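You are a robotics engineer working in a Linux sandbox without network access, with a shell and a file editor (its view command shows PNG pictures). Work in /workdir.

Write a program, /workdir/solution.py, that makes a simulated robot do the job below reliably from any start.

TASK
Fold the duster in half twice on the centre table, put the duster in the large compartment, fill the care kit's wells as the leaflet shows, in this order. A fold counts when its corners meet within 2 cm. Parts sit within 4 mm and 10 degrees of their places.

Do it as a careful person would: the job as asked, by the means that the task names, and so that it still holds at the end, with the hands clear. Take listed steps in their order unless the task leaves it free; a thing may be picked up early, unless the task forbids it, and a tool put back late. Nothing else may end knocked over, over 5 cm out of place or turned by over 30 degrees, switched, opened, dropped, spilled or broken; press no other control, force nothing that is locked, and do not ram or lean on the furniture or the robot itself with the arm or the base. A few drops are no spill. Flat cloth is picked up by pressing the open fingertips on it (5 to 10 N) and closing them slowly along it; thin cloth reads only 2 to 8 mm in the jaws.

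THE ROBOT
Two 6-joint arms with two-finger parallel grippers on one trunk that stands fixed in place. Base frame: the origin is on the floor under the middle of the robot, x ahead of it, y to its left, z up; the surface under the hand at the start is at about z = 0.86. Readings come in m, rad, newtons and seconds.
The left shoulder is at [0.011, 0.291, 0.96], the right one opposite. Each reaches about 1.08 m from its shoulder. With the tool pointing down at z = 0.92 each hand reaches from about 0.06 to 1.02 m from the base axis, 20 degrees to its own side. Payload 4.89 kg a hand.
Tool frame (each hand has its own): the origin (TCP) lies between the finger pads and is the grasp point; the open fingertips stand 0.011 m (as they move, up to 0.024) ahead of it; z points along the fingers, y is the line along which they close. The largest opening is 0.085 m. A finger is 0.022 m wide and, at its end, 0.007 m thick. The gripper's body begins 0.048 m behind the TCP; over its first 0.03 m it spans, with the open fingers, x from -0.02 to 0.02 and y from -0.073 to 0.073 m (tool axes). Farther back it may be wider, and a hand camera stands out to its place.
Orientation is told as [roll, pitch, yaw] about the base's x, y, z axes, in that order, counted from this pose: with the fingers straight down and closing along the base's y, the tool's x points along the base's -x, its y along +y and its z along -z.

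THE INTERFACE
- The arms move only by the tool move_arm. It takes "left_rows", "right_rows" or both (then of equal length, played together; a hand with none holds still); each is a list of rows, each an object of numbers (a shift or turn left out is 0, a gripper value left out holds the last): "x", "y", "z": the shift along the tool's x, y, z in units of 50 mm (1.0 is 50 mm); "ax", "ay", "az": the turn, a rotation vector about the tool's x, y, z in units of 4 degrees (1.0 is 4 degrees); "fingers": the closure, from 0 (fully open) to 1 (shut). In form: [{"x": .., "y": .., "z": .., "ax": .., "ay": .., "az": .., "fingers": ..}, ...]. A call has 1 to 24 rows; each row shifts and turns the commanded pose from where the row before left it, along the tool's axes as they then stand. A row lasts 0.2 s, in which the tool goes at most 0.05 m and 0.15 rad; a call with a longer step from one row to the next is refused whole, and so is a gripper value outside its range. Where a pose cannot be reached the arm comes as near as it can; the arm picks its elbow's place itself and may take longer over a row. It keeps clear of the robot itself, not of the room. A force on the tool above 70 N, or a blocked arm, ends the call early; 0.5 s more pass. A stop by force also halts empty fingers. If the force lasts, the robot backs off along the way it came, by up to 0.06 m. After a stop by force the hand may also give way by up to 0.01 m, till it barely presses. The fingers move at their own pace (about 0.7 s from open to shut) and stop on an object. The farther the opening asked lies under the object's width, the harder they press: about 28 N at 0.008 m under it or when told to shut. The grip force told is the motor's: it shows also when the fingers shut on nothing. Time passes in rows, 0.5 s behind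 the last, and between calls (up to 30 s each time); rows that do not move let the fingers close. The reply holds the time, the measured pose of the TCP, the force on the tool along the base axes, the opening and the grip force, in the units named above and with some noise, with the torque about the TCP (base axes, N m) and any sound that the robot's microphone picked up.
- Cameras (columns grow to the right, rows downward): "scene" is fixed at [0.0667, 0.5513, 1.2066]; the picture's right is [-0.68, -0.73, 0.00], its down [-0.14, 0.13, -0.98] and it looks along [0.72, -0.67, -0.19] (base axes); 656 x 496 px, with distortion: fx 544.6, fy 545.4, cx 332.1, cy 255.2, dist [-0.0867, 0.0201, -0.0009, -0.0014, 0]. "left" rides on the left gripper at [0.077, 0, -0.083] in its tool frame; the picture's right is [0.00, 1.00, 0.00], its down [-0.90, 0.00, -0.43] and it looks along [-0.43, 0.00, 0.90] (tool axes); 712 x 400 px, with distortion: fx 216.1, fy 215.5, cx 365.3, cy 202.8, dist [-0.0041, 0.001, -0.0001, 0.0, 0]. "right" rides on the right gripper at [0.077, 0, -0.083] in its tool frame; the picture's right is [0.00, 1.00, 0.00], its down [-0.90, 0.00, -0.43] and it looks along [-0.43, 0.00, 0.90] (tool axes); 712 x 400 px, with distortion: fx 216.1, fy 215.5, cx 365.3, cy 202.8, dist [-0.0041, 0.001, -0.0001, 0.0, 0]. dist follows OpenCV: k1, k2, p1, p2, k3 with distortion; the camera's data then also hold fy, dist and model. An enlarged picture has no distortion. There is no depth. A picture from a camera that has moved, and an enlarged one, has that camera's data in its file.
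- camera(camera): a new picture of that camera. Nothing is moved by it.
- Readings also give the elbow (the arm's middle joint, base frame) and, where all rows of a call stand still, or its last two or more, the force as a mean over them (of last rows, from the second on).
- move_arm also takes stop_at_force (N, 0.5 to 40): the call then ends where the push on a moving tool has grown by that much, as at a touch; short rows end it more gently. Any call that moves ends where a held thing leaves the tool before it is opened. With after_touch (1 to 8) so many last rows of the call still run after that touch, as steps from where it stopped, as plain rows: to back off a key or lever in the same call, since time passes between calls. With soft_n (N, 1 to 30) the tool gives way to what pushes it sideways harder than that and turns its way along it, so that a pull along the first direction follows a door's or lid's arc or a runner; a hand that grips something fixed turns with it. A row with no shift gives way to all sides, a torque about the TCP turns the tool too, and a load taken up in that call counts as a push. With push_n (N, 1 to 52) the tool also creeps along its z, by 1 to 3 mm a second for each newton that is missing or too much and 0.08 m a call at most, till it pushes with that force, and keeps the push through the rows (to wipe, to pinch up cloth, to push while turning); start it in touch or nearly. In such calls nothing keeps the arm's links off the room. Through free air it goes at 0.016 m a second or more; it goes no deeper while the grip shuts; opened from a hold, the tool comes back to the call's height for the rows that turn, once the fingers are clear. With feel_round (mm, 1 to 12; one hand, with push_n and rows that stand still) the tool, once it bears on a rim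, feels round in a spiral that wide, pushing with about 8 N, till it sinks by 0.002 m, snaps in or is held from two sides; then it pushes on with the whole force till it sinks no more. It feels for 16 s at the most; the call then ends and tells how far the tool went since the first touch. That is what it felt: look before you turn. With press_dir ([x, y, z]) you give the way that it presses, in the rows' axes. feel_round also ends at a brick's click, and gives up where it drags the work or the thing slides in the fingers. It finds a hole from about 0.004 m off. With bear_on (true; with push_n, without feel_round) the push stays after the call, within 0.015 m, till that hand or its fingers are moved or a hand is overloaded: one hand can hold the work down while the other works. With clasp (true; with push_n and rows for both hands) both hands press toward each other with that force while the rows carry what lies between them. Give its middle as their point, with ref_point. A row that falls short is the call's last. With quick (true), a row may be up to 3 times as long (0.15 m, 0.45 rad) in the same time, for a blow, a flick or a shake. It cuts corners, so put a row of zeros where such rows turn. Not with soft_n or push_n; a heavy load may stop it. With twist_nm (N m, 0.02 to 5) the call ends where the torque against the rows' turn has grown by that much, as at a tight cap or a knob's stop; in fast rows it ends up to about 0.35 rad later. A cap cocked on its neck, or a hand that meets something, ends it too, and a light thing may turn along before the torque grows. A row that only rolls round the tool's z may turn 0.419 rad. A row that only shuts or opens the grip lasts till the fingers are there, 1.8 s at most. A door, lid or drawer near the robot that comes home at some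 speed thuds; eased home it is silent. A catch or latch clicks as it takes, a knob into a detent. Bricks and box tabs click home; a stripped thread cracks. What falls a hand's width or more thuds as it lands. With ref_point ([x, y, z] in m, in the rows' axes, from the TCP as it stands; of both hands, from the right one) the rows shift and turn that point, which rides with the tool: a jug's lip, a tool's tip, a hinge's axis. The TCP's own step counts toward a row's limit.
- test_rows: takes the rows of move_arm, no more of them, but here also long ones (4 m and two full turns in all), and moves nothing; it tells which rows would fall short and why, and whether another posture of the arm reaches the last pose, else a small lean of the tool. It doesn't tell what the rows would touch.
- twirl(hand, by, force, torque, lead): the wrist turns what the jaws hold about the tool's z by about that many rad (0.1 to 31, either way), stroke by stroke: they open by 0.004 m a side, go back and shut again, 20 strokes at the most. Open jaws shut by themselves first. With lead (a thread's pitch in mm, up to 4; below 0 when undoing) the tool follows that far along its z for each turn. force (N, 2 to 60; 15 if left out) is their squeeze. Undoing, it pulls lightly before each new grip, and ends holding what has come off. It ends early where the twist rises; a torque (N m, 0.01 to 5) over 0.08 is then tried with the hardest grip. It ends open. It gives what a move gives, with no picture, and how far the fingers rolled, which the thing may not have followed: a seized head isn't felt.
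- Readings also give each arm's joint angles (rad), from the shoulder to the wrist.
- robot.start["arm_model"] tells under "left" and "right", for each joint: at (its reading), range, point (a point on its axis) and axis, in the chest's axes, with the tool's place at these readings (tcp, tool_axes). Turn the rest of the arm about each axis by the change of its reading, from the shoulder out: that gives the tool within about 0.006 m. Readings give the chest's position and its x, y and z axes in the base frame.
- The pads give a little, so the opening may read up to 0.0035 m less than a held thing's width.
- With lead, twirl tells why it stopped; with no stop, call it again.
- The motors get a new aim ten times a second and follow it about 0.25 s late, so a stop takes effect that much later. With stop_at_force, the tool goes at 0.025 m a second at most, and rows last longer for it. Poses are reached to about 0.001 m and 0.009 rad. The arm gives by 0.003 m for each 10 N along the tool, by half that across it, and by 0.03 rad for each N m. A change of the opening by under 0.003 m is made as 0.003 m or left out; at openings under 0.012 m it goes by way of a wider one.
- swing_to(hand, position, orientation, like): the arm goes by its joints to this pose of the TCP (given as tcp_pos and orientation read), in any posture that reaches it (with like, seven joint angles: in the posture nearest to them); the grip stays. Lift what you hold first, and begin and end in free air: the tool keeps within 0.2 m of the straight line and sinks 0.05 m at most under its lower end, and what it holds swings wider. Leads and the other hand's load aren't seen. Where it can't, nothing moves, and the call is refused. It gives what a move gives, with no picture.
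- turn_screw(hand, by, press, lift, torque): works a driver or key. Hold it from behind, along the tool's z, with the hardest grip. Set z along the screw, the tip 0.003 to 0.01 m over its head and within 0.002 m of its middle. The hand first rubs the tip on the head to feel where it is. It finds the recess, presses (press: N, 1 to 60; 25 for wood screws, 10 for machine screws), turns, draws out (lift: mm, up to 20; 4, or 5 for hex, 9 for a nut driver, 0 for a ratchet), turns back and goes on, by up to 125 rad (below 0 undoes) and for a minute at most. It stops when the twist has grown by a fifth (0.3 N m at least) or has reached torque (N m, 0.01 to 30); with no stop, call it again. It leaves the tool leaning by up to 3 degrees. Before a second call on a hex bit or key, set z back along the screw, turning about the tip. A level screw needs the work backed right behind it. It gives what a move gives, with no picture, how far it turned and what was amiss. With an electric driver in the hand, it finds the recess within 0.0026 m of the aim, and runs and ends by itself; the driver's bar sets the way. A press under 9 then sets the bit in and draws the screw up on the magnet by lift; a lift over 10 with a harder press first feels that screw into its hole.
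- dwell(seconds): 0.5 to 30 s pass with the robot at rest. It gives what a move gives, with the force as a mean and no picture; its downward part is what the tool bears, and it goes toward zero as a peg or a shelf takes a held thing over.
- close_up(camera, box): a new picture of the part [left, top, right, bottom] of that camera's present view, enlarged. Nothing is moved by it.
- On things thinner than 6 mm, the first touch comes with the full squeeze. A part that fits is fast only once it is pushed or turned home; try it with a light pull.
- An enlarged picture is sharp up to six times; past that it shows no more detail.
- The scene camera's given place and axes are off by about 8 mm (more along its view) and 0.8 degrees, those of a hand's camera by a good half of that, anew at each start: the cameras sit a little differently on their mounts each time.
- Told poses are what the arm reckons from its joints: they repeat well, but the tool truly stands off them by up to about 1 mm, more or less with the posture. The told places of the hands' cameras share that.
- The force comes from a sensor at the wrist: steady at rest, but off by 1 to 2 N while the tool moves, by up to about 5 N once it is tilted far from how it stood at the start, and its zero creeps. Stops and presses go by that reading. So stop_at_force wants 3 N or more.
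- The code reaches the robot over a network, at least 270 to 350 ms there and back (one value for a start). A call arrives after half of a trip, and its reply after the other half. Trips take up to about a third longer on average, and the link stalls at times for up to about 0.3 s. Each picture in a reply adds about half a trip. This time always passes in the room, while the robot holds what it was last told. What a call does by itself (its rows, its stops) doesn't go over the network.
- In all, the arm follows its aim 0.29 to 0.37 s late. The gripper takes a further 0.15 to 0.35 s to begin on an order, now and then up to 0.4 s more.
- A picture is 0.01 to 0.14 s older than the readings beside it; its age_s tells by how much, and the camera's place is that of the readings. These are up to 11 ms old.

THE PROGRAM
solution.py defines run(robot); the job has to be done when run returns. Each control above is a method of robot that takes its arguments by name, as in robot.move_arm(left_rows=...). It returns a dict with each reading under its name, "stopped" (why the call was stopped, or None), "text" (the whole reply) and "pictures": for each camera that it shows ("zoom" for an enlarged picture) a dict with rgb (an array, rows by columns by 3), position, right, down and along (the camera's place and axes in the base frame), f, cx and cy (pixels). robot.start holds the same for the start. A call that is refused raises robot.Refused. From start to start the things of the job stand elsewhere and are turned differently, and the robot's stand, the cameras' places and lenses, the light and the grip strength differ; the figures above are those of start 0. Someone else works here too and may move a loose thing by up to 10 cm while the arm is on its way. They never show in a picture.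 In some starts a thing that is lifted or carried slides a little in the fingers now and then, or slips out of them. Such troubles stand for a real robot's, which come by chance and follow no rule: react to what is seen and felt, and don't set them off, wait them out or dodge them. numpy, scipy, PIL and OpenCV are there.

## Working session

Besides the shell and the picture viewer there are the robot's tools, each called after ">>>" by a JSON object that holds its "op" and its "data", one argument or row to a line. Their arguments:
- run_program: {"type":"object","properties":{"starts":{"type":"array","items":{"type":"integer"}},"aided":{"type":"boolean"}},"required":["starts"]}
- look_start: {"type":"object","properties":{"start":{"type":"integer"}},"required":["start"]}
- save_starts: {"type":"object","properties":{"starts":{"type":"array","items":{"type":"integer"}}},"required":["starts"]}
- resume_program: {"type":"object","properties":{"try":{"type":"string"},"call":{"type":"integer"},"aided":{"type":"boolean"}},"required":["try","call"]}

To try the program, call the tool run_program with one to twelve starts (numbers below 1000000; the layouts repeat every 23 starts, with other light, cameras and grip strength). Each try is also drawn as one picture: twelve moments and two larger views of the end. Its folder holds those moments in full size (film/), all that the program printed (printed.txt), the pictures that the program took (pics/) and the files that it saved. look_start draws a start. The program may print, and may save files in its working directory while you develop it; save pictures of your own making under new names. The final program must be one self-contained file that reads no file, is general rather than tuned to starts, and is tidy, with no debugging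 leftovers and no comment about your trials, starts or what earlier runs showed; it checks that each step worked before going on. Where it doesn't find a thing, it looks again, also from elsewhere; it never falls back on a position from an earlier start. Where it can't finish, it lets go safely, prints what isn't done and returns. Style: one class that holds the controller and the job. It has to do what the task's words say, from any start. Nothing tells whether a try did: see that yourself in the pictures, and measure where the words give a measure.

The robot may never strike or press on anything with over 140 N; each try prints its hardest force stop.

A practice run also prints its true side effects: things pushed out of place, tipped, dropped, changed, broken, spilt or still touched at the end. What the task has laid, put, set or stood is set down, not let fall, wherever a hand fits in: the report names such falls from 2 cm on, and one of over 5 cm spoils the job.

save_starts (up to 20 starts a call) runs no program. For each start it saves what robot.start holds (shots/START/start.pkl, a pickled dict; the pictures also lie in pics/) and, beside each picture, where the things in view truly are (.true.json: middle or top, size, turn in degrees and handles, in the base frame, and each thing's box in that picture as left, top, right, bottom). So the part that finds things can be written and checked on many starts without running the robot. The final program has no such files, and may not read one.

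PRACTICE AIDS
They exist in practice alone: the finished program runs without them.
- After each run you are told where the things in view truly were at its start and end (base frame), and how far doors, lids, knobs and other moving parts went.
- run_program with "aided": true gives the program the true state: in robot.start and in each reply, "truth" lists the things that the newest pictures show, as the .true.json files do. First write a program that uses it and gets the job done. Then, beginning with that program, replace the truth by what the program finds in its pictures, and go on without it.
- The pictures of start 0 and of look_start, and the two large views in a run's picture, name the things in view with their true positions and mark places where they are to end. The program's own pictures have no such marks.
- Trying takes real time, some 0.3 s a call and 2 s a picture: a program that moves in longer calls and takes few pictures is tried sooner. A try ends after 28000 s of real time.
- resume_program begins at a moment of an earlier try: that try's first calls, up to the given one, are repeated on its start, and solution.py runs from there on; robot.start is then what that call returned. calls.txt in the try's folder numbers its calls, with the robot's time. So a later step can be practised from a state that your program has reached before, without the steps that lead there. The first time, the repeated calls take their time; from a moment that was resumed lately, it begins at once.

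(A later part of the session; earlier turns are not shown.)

View /workdir/v/a.png

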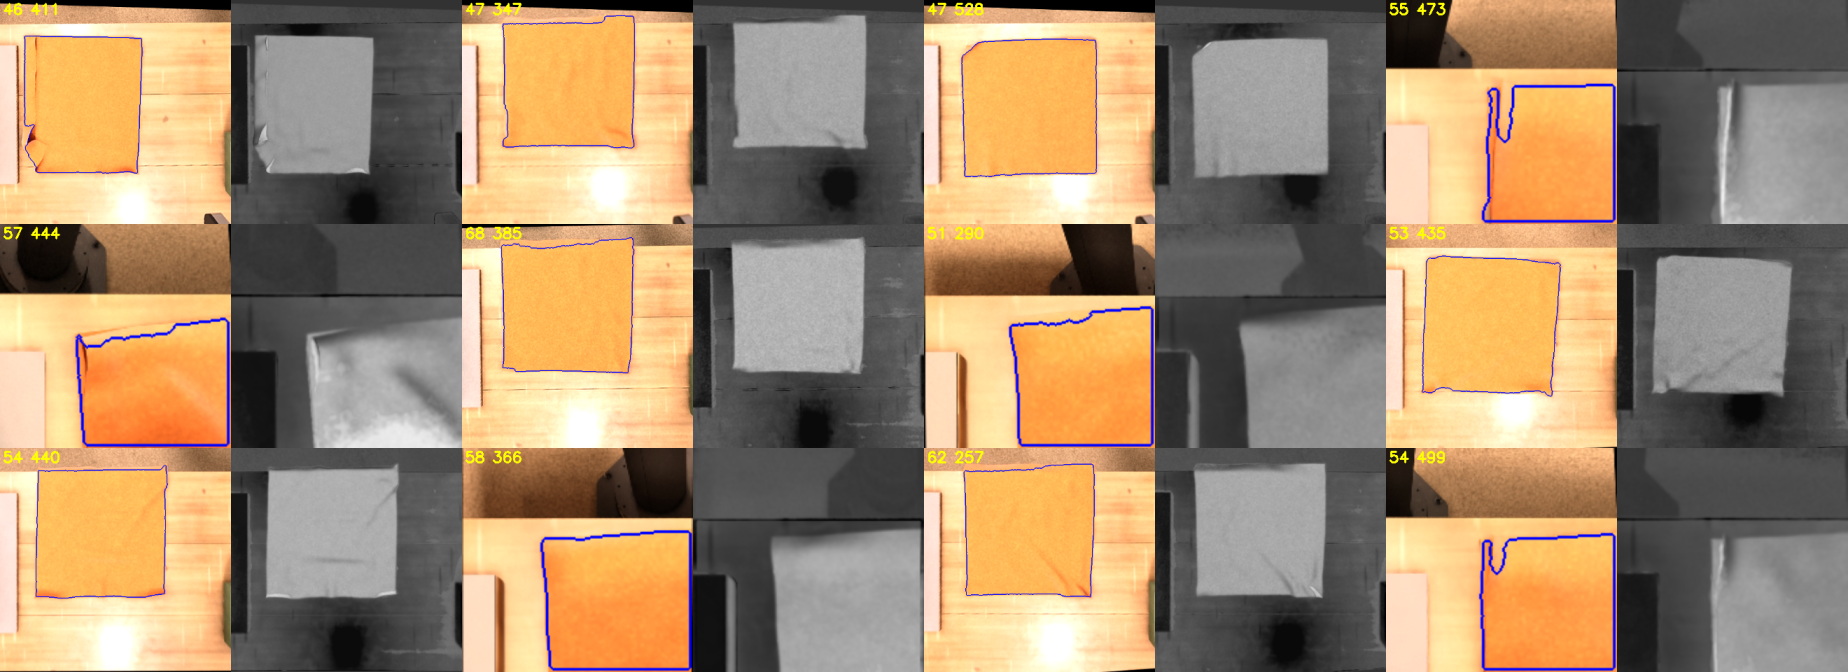

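```bash
cd /workdir; ls; wc -l src/*.py; cat mk.sh
```

```text
base.py
cl.py
cq.py
cv.py
ds.py
e1.py
e10.py
e11.py
e12.py
e13.py
e14.py
e15.py
e16.py
e17.py
e2.py
e3.py
e4.py
e5.py
e6.py
e7.py
e8.py
e9.py
ed.py
f1.py
fake.py
fd.py
fs.py
lens.py
lg.py
mk.sh
mont.py
pics
pl.py
pm.py
ps.py
rp.py
rs.py
runs
shots
solution.py
sq.py
src
src_v1
src_v2
src_v3
src_v4
src_v5
src_v6
start0
state.py
sv.py
t1.py
t10.py
t11.py
t12.py
t13.py
t14.py
t15.py
t16.py
t17.py
t18.py
t19.py
t2.py
t20.py
t21.py
t22.py
t23.py
t24.py
t25.py
t26.py
t3.py
t4.py
t5.py
t6.py
t7.py
t8.py
t9.py
tmp
tr.py
v
w1.py
w2.py
w2h.py
w3.py
w4.py
x16.py
    83 src/00_head.py
   173 src/10_util.py
    94 src/15_cloth.py
   293 src/20_motion.py
   454 src/30_camera.py
   390 src/40_parts.py
   569 src/50_duster.py
    45 src/60_job.py
    60 src/dbg.py
  2161 total
#!/bin/bash
cd /workdir; cat src/[0-8]*.py src/dbg.py "$@" > /workdir/solution.py
```

```bash
cd /workdir; cat src/00_head.py src/10_util.py src/15_cloth.py
```

```text
"""Fold the duster twice, stow it in the care kit and fill the kit's wells."""
import contextlib
import itertools

import cv2
import numpy as np
from scipy import ndimage
from scipy.optimize import least_squares
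from scipy.spatial.transform import Rotation

HANDS = ("right", "left")
UP = np.array([0.0, 0.0, 1.0])
TOOL_DOWN = np.diag([-1.0, 1.0, -1.0])
CORNERS = np.array(list(itertools.product((-1.0, 1.0), repeat=3)))

# Arms and grippers (m).
SIDE = {"right": 1.0, "left": -1.0}
SHOULDER = {"right": np.array([0.06, -0.42, 0.96]), "left": np.array([0.06, 0.42, 0.96])}
UPPER_ARM, FOREARM, WRIST_ASIDE, WRIST_LINK, WRIST_TO_TCP = 0.425, 0.392, 0.134, 0.1, 0.242
STRETCH = 0.803
FULL_OPENING = 0.085
CAMERA_MOUNT = np.array([0.077, 0.0, -0.083])
CAMERA_AXES = np.array([[0.0, -0.903, -0.43], [1.0, 0.0, 0.0], [0.0, -0.43, 0.903]])
CLEAR_SIGHT = np.array([-0.15, 0.0, 0.989])

# Heights (m), and rectangles (near, far, right, left) measured from the middle of the case.
TABLE, BOARD, CASE_FLOOR, PLATE, RIM = 0.86, 0.87, 0.875, 0.89, 0.896
BOARD_SIZE = np.array([0.296, 0.444])
CASE_AREA = (-0.105, 0.105, -0.165, 0.165)
PLATE_AREA = (-0.1, 0.1, -0.16, -0.048)
COMPARTMENT_AREA = (-0.1, 0.1, -0.042, 0.16)
UNSEEN = np.array([1.0, 0.0, TABLE]), np.eye(3), np.array([0.5, 1.0, 0.11])

# The leaflet's parts in its order: the well's place in the case, the cylinders (radius, from, to, colour)
# that make up the part, and whether a lid's seam marks its top.
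PARTS = {
    "fret oil": {"well": (0.072, -0.132), "seam": False,
                 "shape": [(0.013, 0.0, 0.054, "yellow"), (0.0088, 0.064, 0.082, "black")]},
    "polish": {"well": (0.072, -0.076), "seam": False,
               "shape": [(0.017, 0.0, 0.07, "blue"), (0.0088, 0.08, 0.1, "black")]},
    "slide": {"well": (0.024, -0.132), "seam": False, "shape": [(0.012, 0.0, 0.058, "brass")]},
    "brush": {"well": (0.024, -0.076), "seam": False,
              "shape": [(0.0105, 0.0, 0.046, "green"), (0.0113, 0.046, 0.0715, "bristle")]},
    "lube stick": {"well": (-0.024, -0.132), "seam": True, "shape": [(0.009, 0.0, 0.046, "black")]},
    "pin tube": {"well": (-0.024, -0.076), "seam": True, "shape": [(0.011, 0.0, 0.05, "purple")]},
    "wax pot": {"well": (-0.072, -0.132), "seam": True, "shape": [(0.015, 0.0, 0.036, "white")]},
    "pick tin": {"well": (-0.072, -0.076), "seam": True, "shape": [(0.018, 0.0, 0.034, "red")]},
}
WELL_PLAY = 0.0008
CARRY_STEP = 0.016
SEAM = 0.8
SURE, LIKELY = 0.45, 0.22
TAKING_ROOM, LEAVING_ROOM, SAG = 0.014, 0.007, 0.005

# The duster's side, and where it is pinched: how far beside a corner, how far within the hem and from what opening.
DUSTER = 0.293
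BESIDE, WITHIN, PINCH_OPENING = 0.016, 0.013, 0.038

# To be clamped, a side juts over the table's edge and keeps a margin from the board; the fingers take it inset from its ends.
OVERHANG, MARGIN, INSET = 0.02, 0.045, 0.014
CLAMP_OPENING, CLAMP_LEAN = 0.062, 0.93

# How far cloth lags behind sliding fingers, how much farther than it jutted out a hem lands, what a crease adds
# to a folded duster's size, by how much that size may be off, and its thickness.
SLIDE_LAG, LANDING, SPRING, MISFIT, LINING = 0.003, 0.0085, 0.006, 0.015, 0.011

# The fingertips' way (ahead, up, lean) to lay the folded duster in the compartment, from the middle of its floor.
STOW_PATH = (-0.06, 0.185, 0.0), (-0.085, 0.145, 0.0), (-0.005, 0.07, 0.3), (0.035, 0.028, 0.6), (0.047, 0.012, 0.6)

# Ranges of hue (degrees), saturation and brightness, with the grey board as white, and the step in tone
# to be expected at a thing's edge; the most telling colours first.
COLOURS = {
    "blue": ((200, 245), (0.25, 2), (0.1, 9), 0.35),
    "purple": ((255, 305), (0.2, 2), (0.1, 9), 0.35),
    "red": ((-15, 13), (0.35, 2), (0.2, 9), 0.35),
    "green": ((75, 165), (0.15, 2), (0.1, 9), 0.35),
    "yellow": ((40, 66), (0.42, 2), (0.4, 9), 0.3),
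    "brass": ((29, 54), (0.52, 2), (-1, 9), 0.35),
    "bristle": ((10, 44), (0.12, 0.55), (-1, 0.78), 0.5),
    "black": ((-99, 999), (-1, 0.42), (-1, 0.7), 0.7),
    "white": ((-99, 999), (-1, 0.22), (0.8, 9), 0.2),
}


class Trouble(Exception):
    """A step did not work out."""


# Besides a step's own trouble, what is raised where a picture shows nothing to work on.
MISHAPS = Trouble, ValueError, IndexError, cv2.error


def vec(*numbers):
    return np.array(numbers, float)


def unit(v):
    return v / np.maximum(np.linalg.norm(v, axis=-1, keepdims=True), 1e-12)


def heading(angle):
    return vec(np.cos(angle), np.sin(angle), 0.0)


def at_height(point, z):
    return vec(point[0], point[1], z)


def turn(rotation_vector):
    return Rotation.from_rotvec(rotation_vector).as_matrix()


def tool_axes(pointing, closing):
    """The tool's axes, as columns, for a pointing and a closing direction."""
    z = unit(pointing)
    y = unit(closing - np.sum(closing * z, -1, keepdims=True) * z)
    return np.stack([np.cross(y, z), y, z], -1)


def tip_ahead(opening):
    """How far the fingertips stand ahead of the TCP."""
    return np.interp(opening, [0.0, 0.021, 0.042, 0.064, 0.085], [0.024, 0.0235, 0.0215, 0.0175, 0.011])


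def project(view, points):
    """Pixels at which a view shows points of the base frame."""
    local = (points - view["position"]) @ view["axes"]
    depth = np.maximum(local[..., 2], 1e-3)
    x, y = local[..., 0] / depth, local[..., 1] / depth
    k1, k2, p1, p2, k3 = view["dist"]
    r2 = np.minimum(x * x + y * y, 5.0)
    gain = 1 + r2 * (k1 + r2 * (k2 + r2 * k3))
    u = x * gain + 2 * p1 * x * y + p2 * (r2 + 2 * x * x)
    v = y * gain + 2 * p2 * x * y + p1 * (r2 + 2 * y * y)
    return np.stack([u, v], -1) * view["focal"] + view["centre"]


def sample(image, pixels):
    """Bilinear values of an image at a two-dimensional array of pixels."""
    pixels = np.clip(pixels, -10, 4000).astype(np.float32)
    return cv2.remap(image, pixels, None, cv2.INTER_LINEAR, borderMode=cv2.BORDER_CONSTANT)


def box_distance(points, box):
    """Signed distance of points from a box (centre, axes, half sizes)."""
    centre, axes, half = box
    beyond = np.abs((points - centre) @ axes) - half
    return np.linalg.norm(np.maximum(beyond, 0), axis=-1) + np.minimum(beyond.max(-1), 0)


def placed(frame, points):
    """Base-frame places of points given in a level frame (x, y, turn)."""
    return at_height(frame, 0) + points @ turn(frame[2] * UP).T


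def in_frame(frame, points):
    return (points - at_height(frame, 0)) @ turn(frame[2] * UP)


def box_on(frame, area, bottom, top):
    near, far, right, left = area
    return (placed(frame, vec(near + far, right + left, bottom + top) / 2), turn(frame[2] * UP),
            vec(far - near, left - right, top - bottom) / 2)


def freedom(axis, rise=1e-5, lean=1e-4):
    """The shifts and turns, as rows of their likely size, by which a resting part may be off its supposed pose."""
    if axis[2] > 0.99:
        return np.diag([0.02, 0.02, rise]), lean * np.eye(3)[:2]
    tipping = unit(np.cross(axis, UP))
    return np.diag([0.02, 0.02, rise]), np.array([lean * tipping, 0.15 * np.cross(axis, tipping)])


def inside(points, area, margin=0.0):
    near, far, right, left = area
    return ((points[..., 0] > near - margin) & (points[..., 0] < far + margin)
            & (points[..., 1] > right - margin) & (points[..., 1] < left + margin))


def widened(area, by, aside=None):
    aside = by if aside is None else aside
    return area[0] - by, area[1] + by, area[2] - aside, area[3] + aside


def grid(area, step, z):
    near, far, right, left = area
    x, y = np.meshgrid(np.arange(near, far, step), np.arange(right, left, step), indexing="ij")
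    return np.stack([x, y, np.full_like(x, z)], -1)


def pixels_per_metre(view, point):
    return view["focal"][0] / np.maximum((point - view["position"]) @ view["axes"][:, 2], 0.03)


def likeness(view, colour):
    """How well each pixel fits a colour, from 0 to 1."""
    if colour not in view["likeness"]:
        fit, (hue, saturation, brightness) = 1.0, cv2.split(view["hsv"])
        if colour == "black":
            saturation = saturation * np.minimum(brightness / 0.5, 1)
        for channel, (low, high), softness in zip((hue, saturation, brightness), COLOURS[colour][:3], (8, 0.12, 0.25)):
            fit = fit * np.clip(0.5 + np.minimum(channel - low, high - channel) / softness, 0, 1)
        view["likeness"][colour] = fit.astype(np.float32)
    return view["likeness"][colour]


def outline(view, foot, axis, cylinder, count=8, head=None):
    """For arrays of cylinders: points on the outline, their pixels, outward normals and shares of its length.

    What a head (a second cylinder, further up the axis) covers or joins has no share.
    """
    radius, low, high = cylinder[:3]
    eye = view["position"] - foot
    along = np.sum(eye * axis, -1, keepdims=True)
    near = unit(eye - along * axis + 1e-9)
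    grazing = np.arccos(np.minimum(radius / np.maximum(np.sum(eye * near, -1, keepdims=True), 1e-9), 1))
    arc, line = np.linspace(-1, 1, 2 * count, endpoint=False), np.linspace(0, 1, count, endpoint=False)
    angle = np.concatenate([np.where(along > high, np.pi + arc * (np.pi - grazing), -arc * grazing), 0 * line - grazing,
                            np.where(along < low, np.pi - arc * (np.pi - grazing), arc * grazing), 0 * line + grazing], -1)
    height = np.concatenate([0 * arc + high, high + line * (low - high), 0 * arc + low, low + line * (high - low)])
    points = (foot[:, None] + height[:, None] * axis[:, None] + radius * np.cos(angle)[..., None] * near[:, None]
              + radius * np.sin(angle)[..., None] * np.cross(axis, near)[:, None])
    pixels = project(view, points)
    tangent = np.roll(pixels[:, ::2], -1, 1) - pixels[:, ::2]
    points, pixels = points[:, 1::2], pixels[:, 1::2]
    normal = tangent[..., ::-1] * vec(1, -1)
    normal *= np.sign(np.sum(normal * (pixels - pixels.mean(1, keepdims=True)), (1, 2)))[:, None, None]
    length = np.linalg.norm(normal, axis=-1) * ((grazing > 0) | (angle[:, 1::2] != 0))
    share = length / np.maximum(length.sum(1, keepdims=True), 1e-9)
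    if head is not None:
        height = height[1::2]
        share = share * ((height < high) | (along > high + np.sum(eye * near, -1, keepdims=True)))
        for level in np.linspace(head[1], head[2], 3):
            sight = points + ((level - height) / np.maximum(along - height, 1e-3))[..., None] * (view["position"] - points)
            share = share * (np.linalg.norm(sight - (foot + level * axis)[:, None], axis=-1) > head[0] + 0.0005)
    return points, pixels, unit(normal), share


def nearest_edges(image, pixels, normals, reach, tint=None, depth=0.0):
    """The strongest edge along each normal, near ones preferred: its pixel and its steepness.

    Without a tint the image has to brighten there; with one, edges with that tint a depth inside, and not outside, are preferred.
    """
    steps = np.arange(-np.ceil(reach) - 1, np.ceil(reach) + 1.1, 0.5)
    line = pixels[:, None] + steps[:, None] * normals[:, None]
    slope = 2 * np.gradient(sample(image, line), axis=1)
    appeal = 1 / (1 + (steps / reach) ** 2)
    if tint is not None:
        slope = np.linalg.norm(slope, axis=-1)
        within, without = (sample(tint, line + side * depth * normals[:, None]) for side in (-1, 1))
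        appeal = appeal * (0.3 + within) * (1.3 - without)
    peak = (slope[:, 1:-1] >= slope[:, :-2]) & (slope[:, 1:-1] > slope[:, 2:])
    best = 1 + np.argmax(peak * (np.sqrt(np.maximum(slope, 0)) * appeal)[:, 1:-1], 1)
    before, at, after = (slope[np.arange(len(best)), best + k] for k in (-1, 0, 1))
    offset = steps[best] + np.clip(0.25 * (before - after) / np.minimum(before - 2 * at + after, -1e-9), -0.5, 0.5)
    return pixels + offset[:, None] * normals, at * peak.any(1) * (np.abs(offset) <= reach)


def cloth_mask(colours, clipped, shown):
    """The largest patch that is redder than the wood, cut out along its sharpest border; None if there is none.

    The larger the share of the picture whose red is clipped, the more the lack of blue counts instead.
    """
    yellow = 0.12 + 0.4 * min(8 * clipped, 1)
    redness = colours @ np.float32([1, yellow - 1.35, 0.35 - yellow])
    smooth = cv2.blur(redness, (9, 9))[shown]
    wood, peak = np.percentile(smooth, (50, 99))
    wood = np.median(smooth[smooth <= (wood + peak) / 2])
    contrast = np.median(smooth[smooth >= 0.6 * wood + 0.4 * peak]) - wood
    level = (redness - wood) / max(contrast, 1e-3)
    labels, count = ndimage.label(ndimage.binary_opening((level > 0.55) & shown, iterations=5))
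    if count == 0 or contrast < 0.1:
        return None
    core = labels == 1 + np.argmax(np.bincount(labels.ravel())[1:])
    table = ndimage.binary_erosion(level < 0.25, iterations=2) | ~shown | (ndimage.distance_transform_edt(~core) > 45)
    image = np.dstack([np.clip(60 + 130 * level, 0, 255).astype(np.uint8)] * 3)
    flooded = cv2.watershed(image, np.where(core, 2, table).astype(np.int32))
    return ndimage.binary_opening(ndimage.binary_fill_holes(flooded == 2), iterations=2)


def border_of(mask):
    """Points round a mask (row, column, 0), anticlockwise and one cell apart."""
    contour = max(cv2.findContours(mask.astype(np.uint8), cv2.RETR_EXTERNAL, cv2.CHAIN_APPROX_NONE)[0], key=len)
    points = ndimage.gaussian_filter1d(contour[:, 0, ::-1].astype(float), 1.5, axis=0, mode="wrap")
    points = np.vstack([points, points[0]])
    along = np.concatenate([[0], np.cumsum(np.linalg.norm(np.diff(points, axis=0), axis=1))])
    steps = np.arange(0, along[-1], 1.0)
    points = np.stack([np.interp(steps, along, points[:, 0]), np.interp(steps, along, points[:, 1]), 0 * steps], 1)
    return points + np.cross(unit(np.roll(points, -2, 0) - np.roll(points, 2, 0)), UP)


def stretch_of(border, first, last):
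    """The border's points from one index to another, either way round."""
    way = 1 if last > first else -1
    return border[np.arange(first, last + way, way) % len(border)]


def line_through(points):
    """The middle and the direction of a row of points, and how far they stray from that line."""
    middle = points.mean(0)
    _, spread, axes = np.linalg.svd(points - middle, full_matrices=False)
    return middle, axes[0] * np.sign(axes[0] @ (points[-1] - points[0])), spread[1] / np.sqrt(len(points))


def corners_of(border):
    """The border's sharp outward turns: where their sides meet, the ways along them and how square they are (0 to 1)."""
    before, after = unit(border - np.roll(border, 12, 0)), unit(np.roll(border, -12, 0) - border)
    turning = np.arctan2(np.cross(before, after)[:, 2], np.sum(before * after, 1))
    corners = []
    for index in np.flatnonzero((turning > 0.6) & (turning == ndimage.maximum_filter1d(turning, 25, mode="wrap"))):
        (a, back, wavy), (b, on, wavier) = (line_through(stretch_of(border, index + 6 * way, index + 36 * way)) for way in (-1, 1))
        angle = np.arccos(np.clip(back @ on, -1, 1))
        point = a + back * np.cross(b - a, on)[2] / np.cross(back, on)[2] if 0.5 < angle < 2.3 else border[index]
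        gap = np.linalg.norm(point - border[index])
        square = np.exp(-((angle - np.pi / 2) / 0.35) ** 2 - (wavy ** 2 + wavier ** 2) / 0.0012 ** 2 - (gap / 0.009) ** 2)
        corners.append({"index": index, "point": point if gap < 0.008 else border[index], "sides": {-1: back, 1: on},
                        "inward": np.cross(UP, unit(before[index] + after[index])), "square": square})
    return corners


def straight_run(border, index, way):
    """Over how many points the border runs straight on from an index."""
    points = stretch_of(border, index + 4 * way, index + 310 * way) - border[(index + 4 * way) % len(border)]
    for count in range(20, len(points), 2):
        if np.abs(np.cross(points[:count], unit(points[count]))[:, 2]).max() > 0.003 + 0.00003 * count:
            break
    return 4 + np.argmax(points[:count] @ unit(points[count // 2]) - np.abs(np.cross(points[:count], unit(points[3 * count // 4]))[:, 2]))


def rectangle_round(border):
    """The corners of the smallest rectangle round a border, anticlockwise."""
    corners = cv2.boxPoints(cv2.minAreaRect(np.float32(1000 * border[:, :2]))) / 1000
    corners = np.column_stack([corners, np.full(4, border[0, 2])])
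    return corners[np.argsort(np.arctan2(*(corners - corners.mean(0)).T[1::-1]))]


def measured_side(border, ends):
    """Moves the rough ends of a side to where its line meets those of the sides next to it; also tells its worst flaw."""
    ends = np.array(ends)
    for _ in range(4):
        along = unit(ends[1] - ends[0])
        inward, flaws = np.cross(along, UP), []
        for end, way in zip(ends, (along, -along)):
            s, t = (border - end) @ way, (border - end) @ inward
            hem, side = t[(s > 0.018) & (s < 0.05) & (np.abs(t) < 0.04)], s[(t > 0.018) & (t < 0.055) & (np.abs(s) < 0.04)]
            if min(len(hem), len(side)) < 8:
                return ends, np.inf
            end += np.median(hem) * inward + np.median(side) * way
            flaws += [np.linalg.norm(border - end, axis=1).min(), 2 * hem.std(), 2 * side.std()]
    return ends, max(flaws)
```

```bash
cd /workdir; cat t25.py; cat sv.py
```

```text
# segmentation variants under synthetic exposure
from rp import *
import multiprocessing as mp
def prep(d,g):
    raw=np.clip(d['raw']*g,0,255).astype(np.float32);white=np.minimum(d['white']*g,255)
    col=cv2.GaussianBlur((raw/white).astype(np.float32),(0,0),.8);col[d['case']&(col[...,0]-col[...,2]<.55)]=1.
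    return raw,col
def cut(redness,shown,least,steady=False,hi=.55):
    smooth = cv2.blur(redness, (9, 9))[shown]
    wood, peak = np.percentile(smooth, (50, 99))
    wood = np.median(smooth[smooth <= (wood + peak) / 2])
    contrast = np.median(smooth[smooth >= 0.6 * wood + 0.4 * peak]) - wood
    if steady:
        wood=np.median(np.append(smooth[smooth<.17],.06));contrast=np.median(np.append(smooth[smooth>wood+.11],wood))-wood
    level = (redness - wood) / max(contrast, 1e-3)
    labels, count = ndimage.label(ndimage.binary_opening((level > hi) & shown, iterations=5))
    if count == 0 or contrast < least:return None
    core = labels == 1 + np.argmax(np.bincount(labels.ravel())[1:])
    table = ndimage.binary_erosion(level < 0.25, iterations=2) | ~shown | (ndimage.distance_transform_edt(~core) > 45)
    image = np.dstack([np.clip(60 + 130 * level, 0, 255).astype(np.uint8)] * 3)
    flooded = cv2.watershed(image, np.where(core, 2, table).astype(np.int32))
    return ndimage.binary_opening(ndimage.binary_fill_holes(flooded == 2), iterations=2)
red=lambda col,y=.12:col@np.float32([1,y-1.35,.35-y])
gb=lambda col:np.log((col[...,1]+.05)/(col[...,2]+.05))
def old(raw,col,shown):return cut(red(col,.12+.4*min(8*np.mean((raw[...,0]>251)&(raw[...,2]<130)),1)),shown,.1)
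def vred(raw,col,shown):return cut(red(col),shown,.05)
def vgb(raw,col,shown):return cut(gb(col),shown,.05)
def vsum(raw,col,shown):return cut(gb(col)+red(col),shown,.05)
def vblend(raw,col,shown):
    c=min(2.5*np.mean(raw[...,0][shown]>251),1);return cut(c*gb(col)+(1-c)*red(col),shown,.05)
def vblend2(raw,col,shown):
    c=.3+.7*min(2*np.mean(raw[...,0][shown]>251),1);return cut(c*gb(col)+(1-c)*red(col),shown,.05)
def mend(raw,col,a=-.06,b=.62):
    clipped=np.clip((cv2.GaussianBlur(raw[...,0],(0,0),1.)-246)/6,0,1);r,g,bl=cv2.split(col)
    return np.dstack([r+clipped*np.maximum(g*np.exp(a)*(g/np.maximum(bl,.05))**b-r,0),g,bl]).astype(np.float32)
def vmend(raw,col,shown):return cut(red(mend(raw,col)),shown,.05)
def vmend2(raw,col,shown):return cut(red(mend(raw,col,-.02,.55)),shown,.05)
def vmendn(raw,col,shown):
    c=mend(raw,col);return cut(red(c)/(c[...,1]+.6)*1.6,shown,.05)
def vst(raw,col,shown):return cut(red(mend(raw,col,-.02,.55)),shown,.05,True,.6)
def vst2(raw,col,shown):return cut(red(mend(raw,col,.0,.55)),shown,.05,True,.6)
V=dict(st=vst,st2=vst2,mend=vmend,mend2=vmend2,mendn=vmendn,old=old,red=vred,gb=vgb,sum=vsum,blend=vblend,blend2=vblend2)
T=dict(same=None,t72=(290,222,160),bright=(270,235,175),mid=(255,205,145),low=(238,195,135),dark=(140,128,85))
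def err(a,b):
    if a is None:return 99
    return max(ndimage.distance_transform_edt(~a)[b].max(),ndimage.distance_transform_edt(~b)[a].max())
def one(f):
    out=[]
    for i,d in enumerate(pickle.load(open(f,'rb'))[:16]):
        if np.mean(d['raw'][...,0]>251)>.04 or d['kind']=='lies_stowed' or i%STEP:continue
        ref=vred(*prep(d,np.ones(3)),d['shown'])
        if ref is None:continue
        w=d['shown']&~ndimage.binary_dilation(ref,iterations=6);w[:d['edge']+5]=0;wood=np.median(d['raw'][w],0)
        out.append((d['run'],d['t'],d['kind'],[[err(V[v](*prep(d,np.ones(3) if t is None else np.array(t)/wood),d['shown']),ref) for t in T.values()] for v in USE],d['kind'][0] if d['kind'][0]=='t' else 'f' if d['folds'] or d['open']>.85 else 'h'))
    return out
STEP=2;USE=sys.argv[1].split(',') if sys.argv[1:] else list(V)
if __name__=='__main__':
    with mp.Pool(2) as P:R=sum(P.map(one,sorted(glob.glob('tmp/cloth/02[789]*.pkl'))),[])
    E=np.array([r[3] for r in R]);print(len(R),'share >5mm / >12mm',list(T))
    for c in 'fth':
        m=np.array([r[4]==c for r in R])
        for k,v in enumerate(USE):print(c,m.sum(),'%-7s'%v,'  '.join('%3.0f/%3.0f'%(100*np.mean(e>5),100*np.mean(e>12)) for e in E[m,k].T))
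    pickle.dump((USE,R),open('tmp/seg.pkl','wb'))
# sv.py RUN first last [cols scale]: see_duster views with outline -> v/a.png
from rp import *
ims=[];a,b=float(sys.argv[2]),float(sys.argv[3])
L=[l.split() for l in open('runs/%s/log.txt'%sys.argv[1])]
for r in recs(sys.argv[1]):
    if 'see_duster' in r['by'] and a<=r['t']<=b:
        j,v=load(r);near,far,right,left=j.zone;d=j.duster_in(v,(near-.05,far-.07,right-.04,left-.04))
        if d is None:continue
        nx=next((w for w in L if len(w)>2 and w[1] in('SPREAD','SLIDE','CLAMP','FETCH') and int(w[0])>=r['t']-1),['','',''])
        im=paint(j,d,tr(r,'duster')['own_corners']);cv2.line(im,(0,50),(20,50),(255,255,255),2)
        ims.append(text(im,'%d %s %s'%(r['t'],nx[1][:3],nx[2])))
mont('a',ims,int(sys.argv[4]) if sys.argv[4:] else 6,float(sys.argv[5]) if sys.argv[5:] else .6)
```

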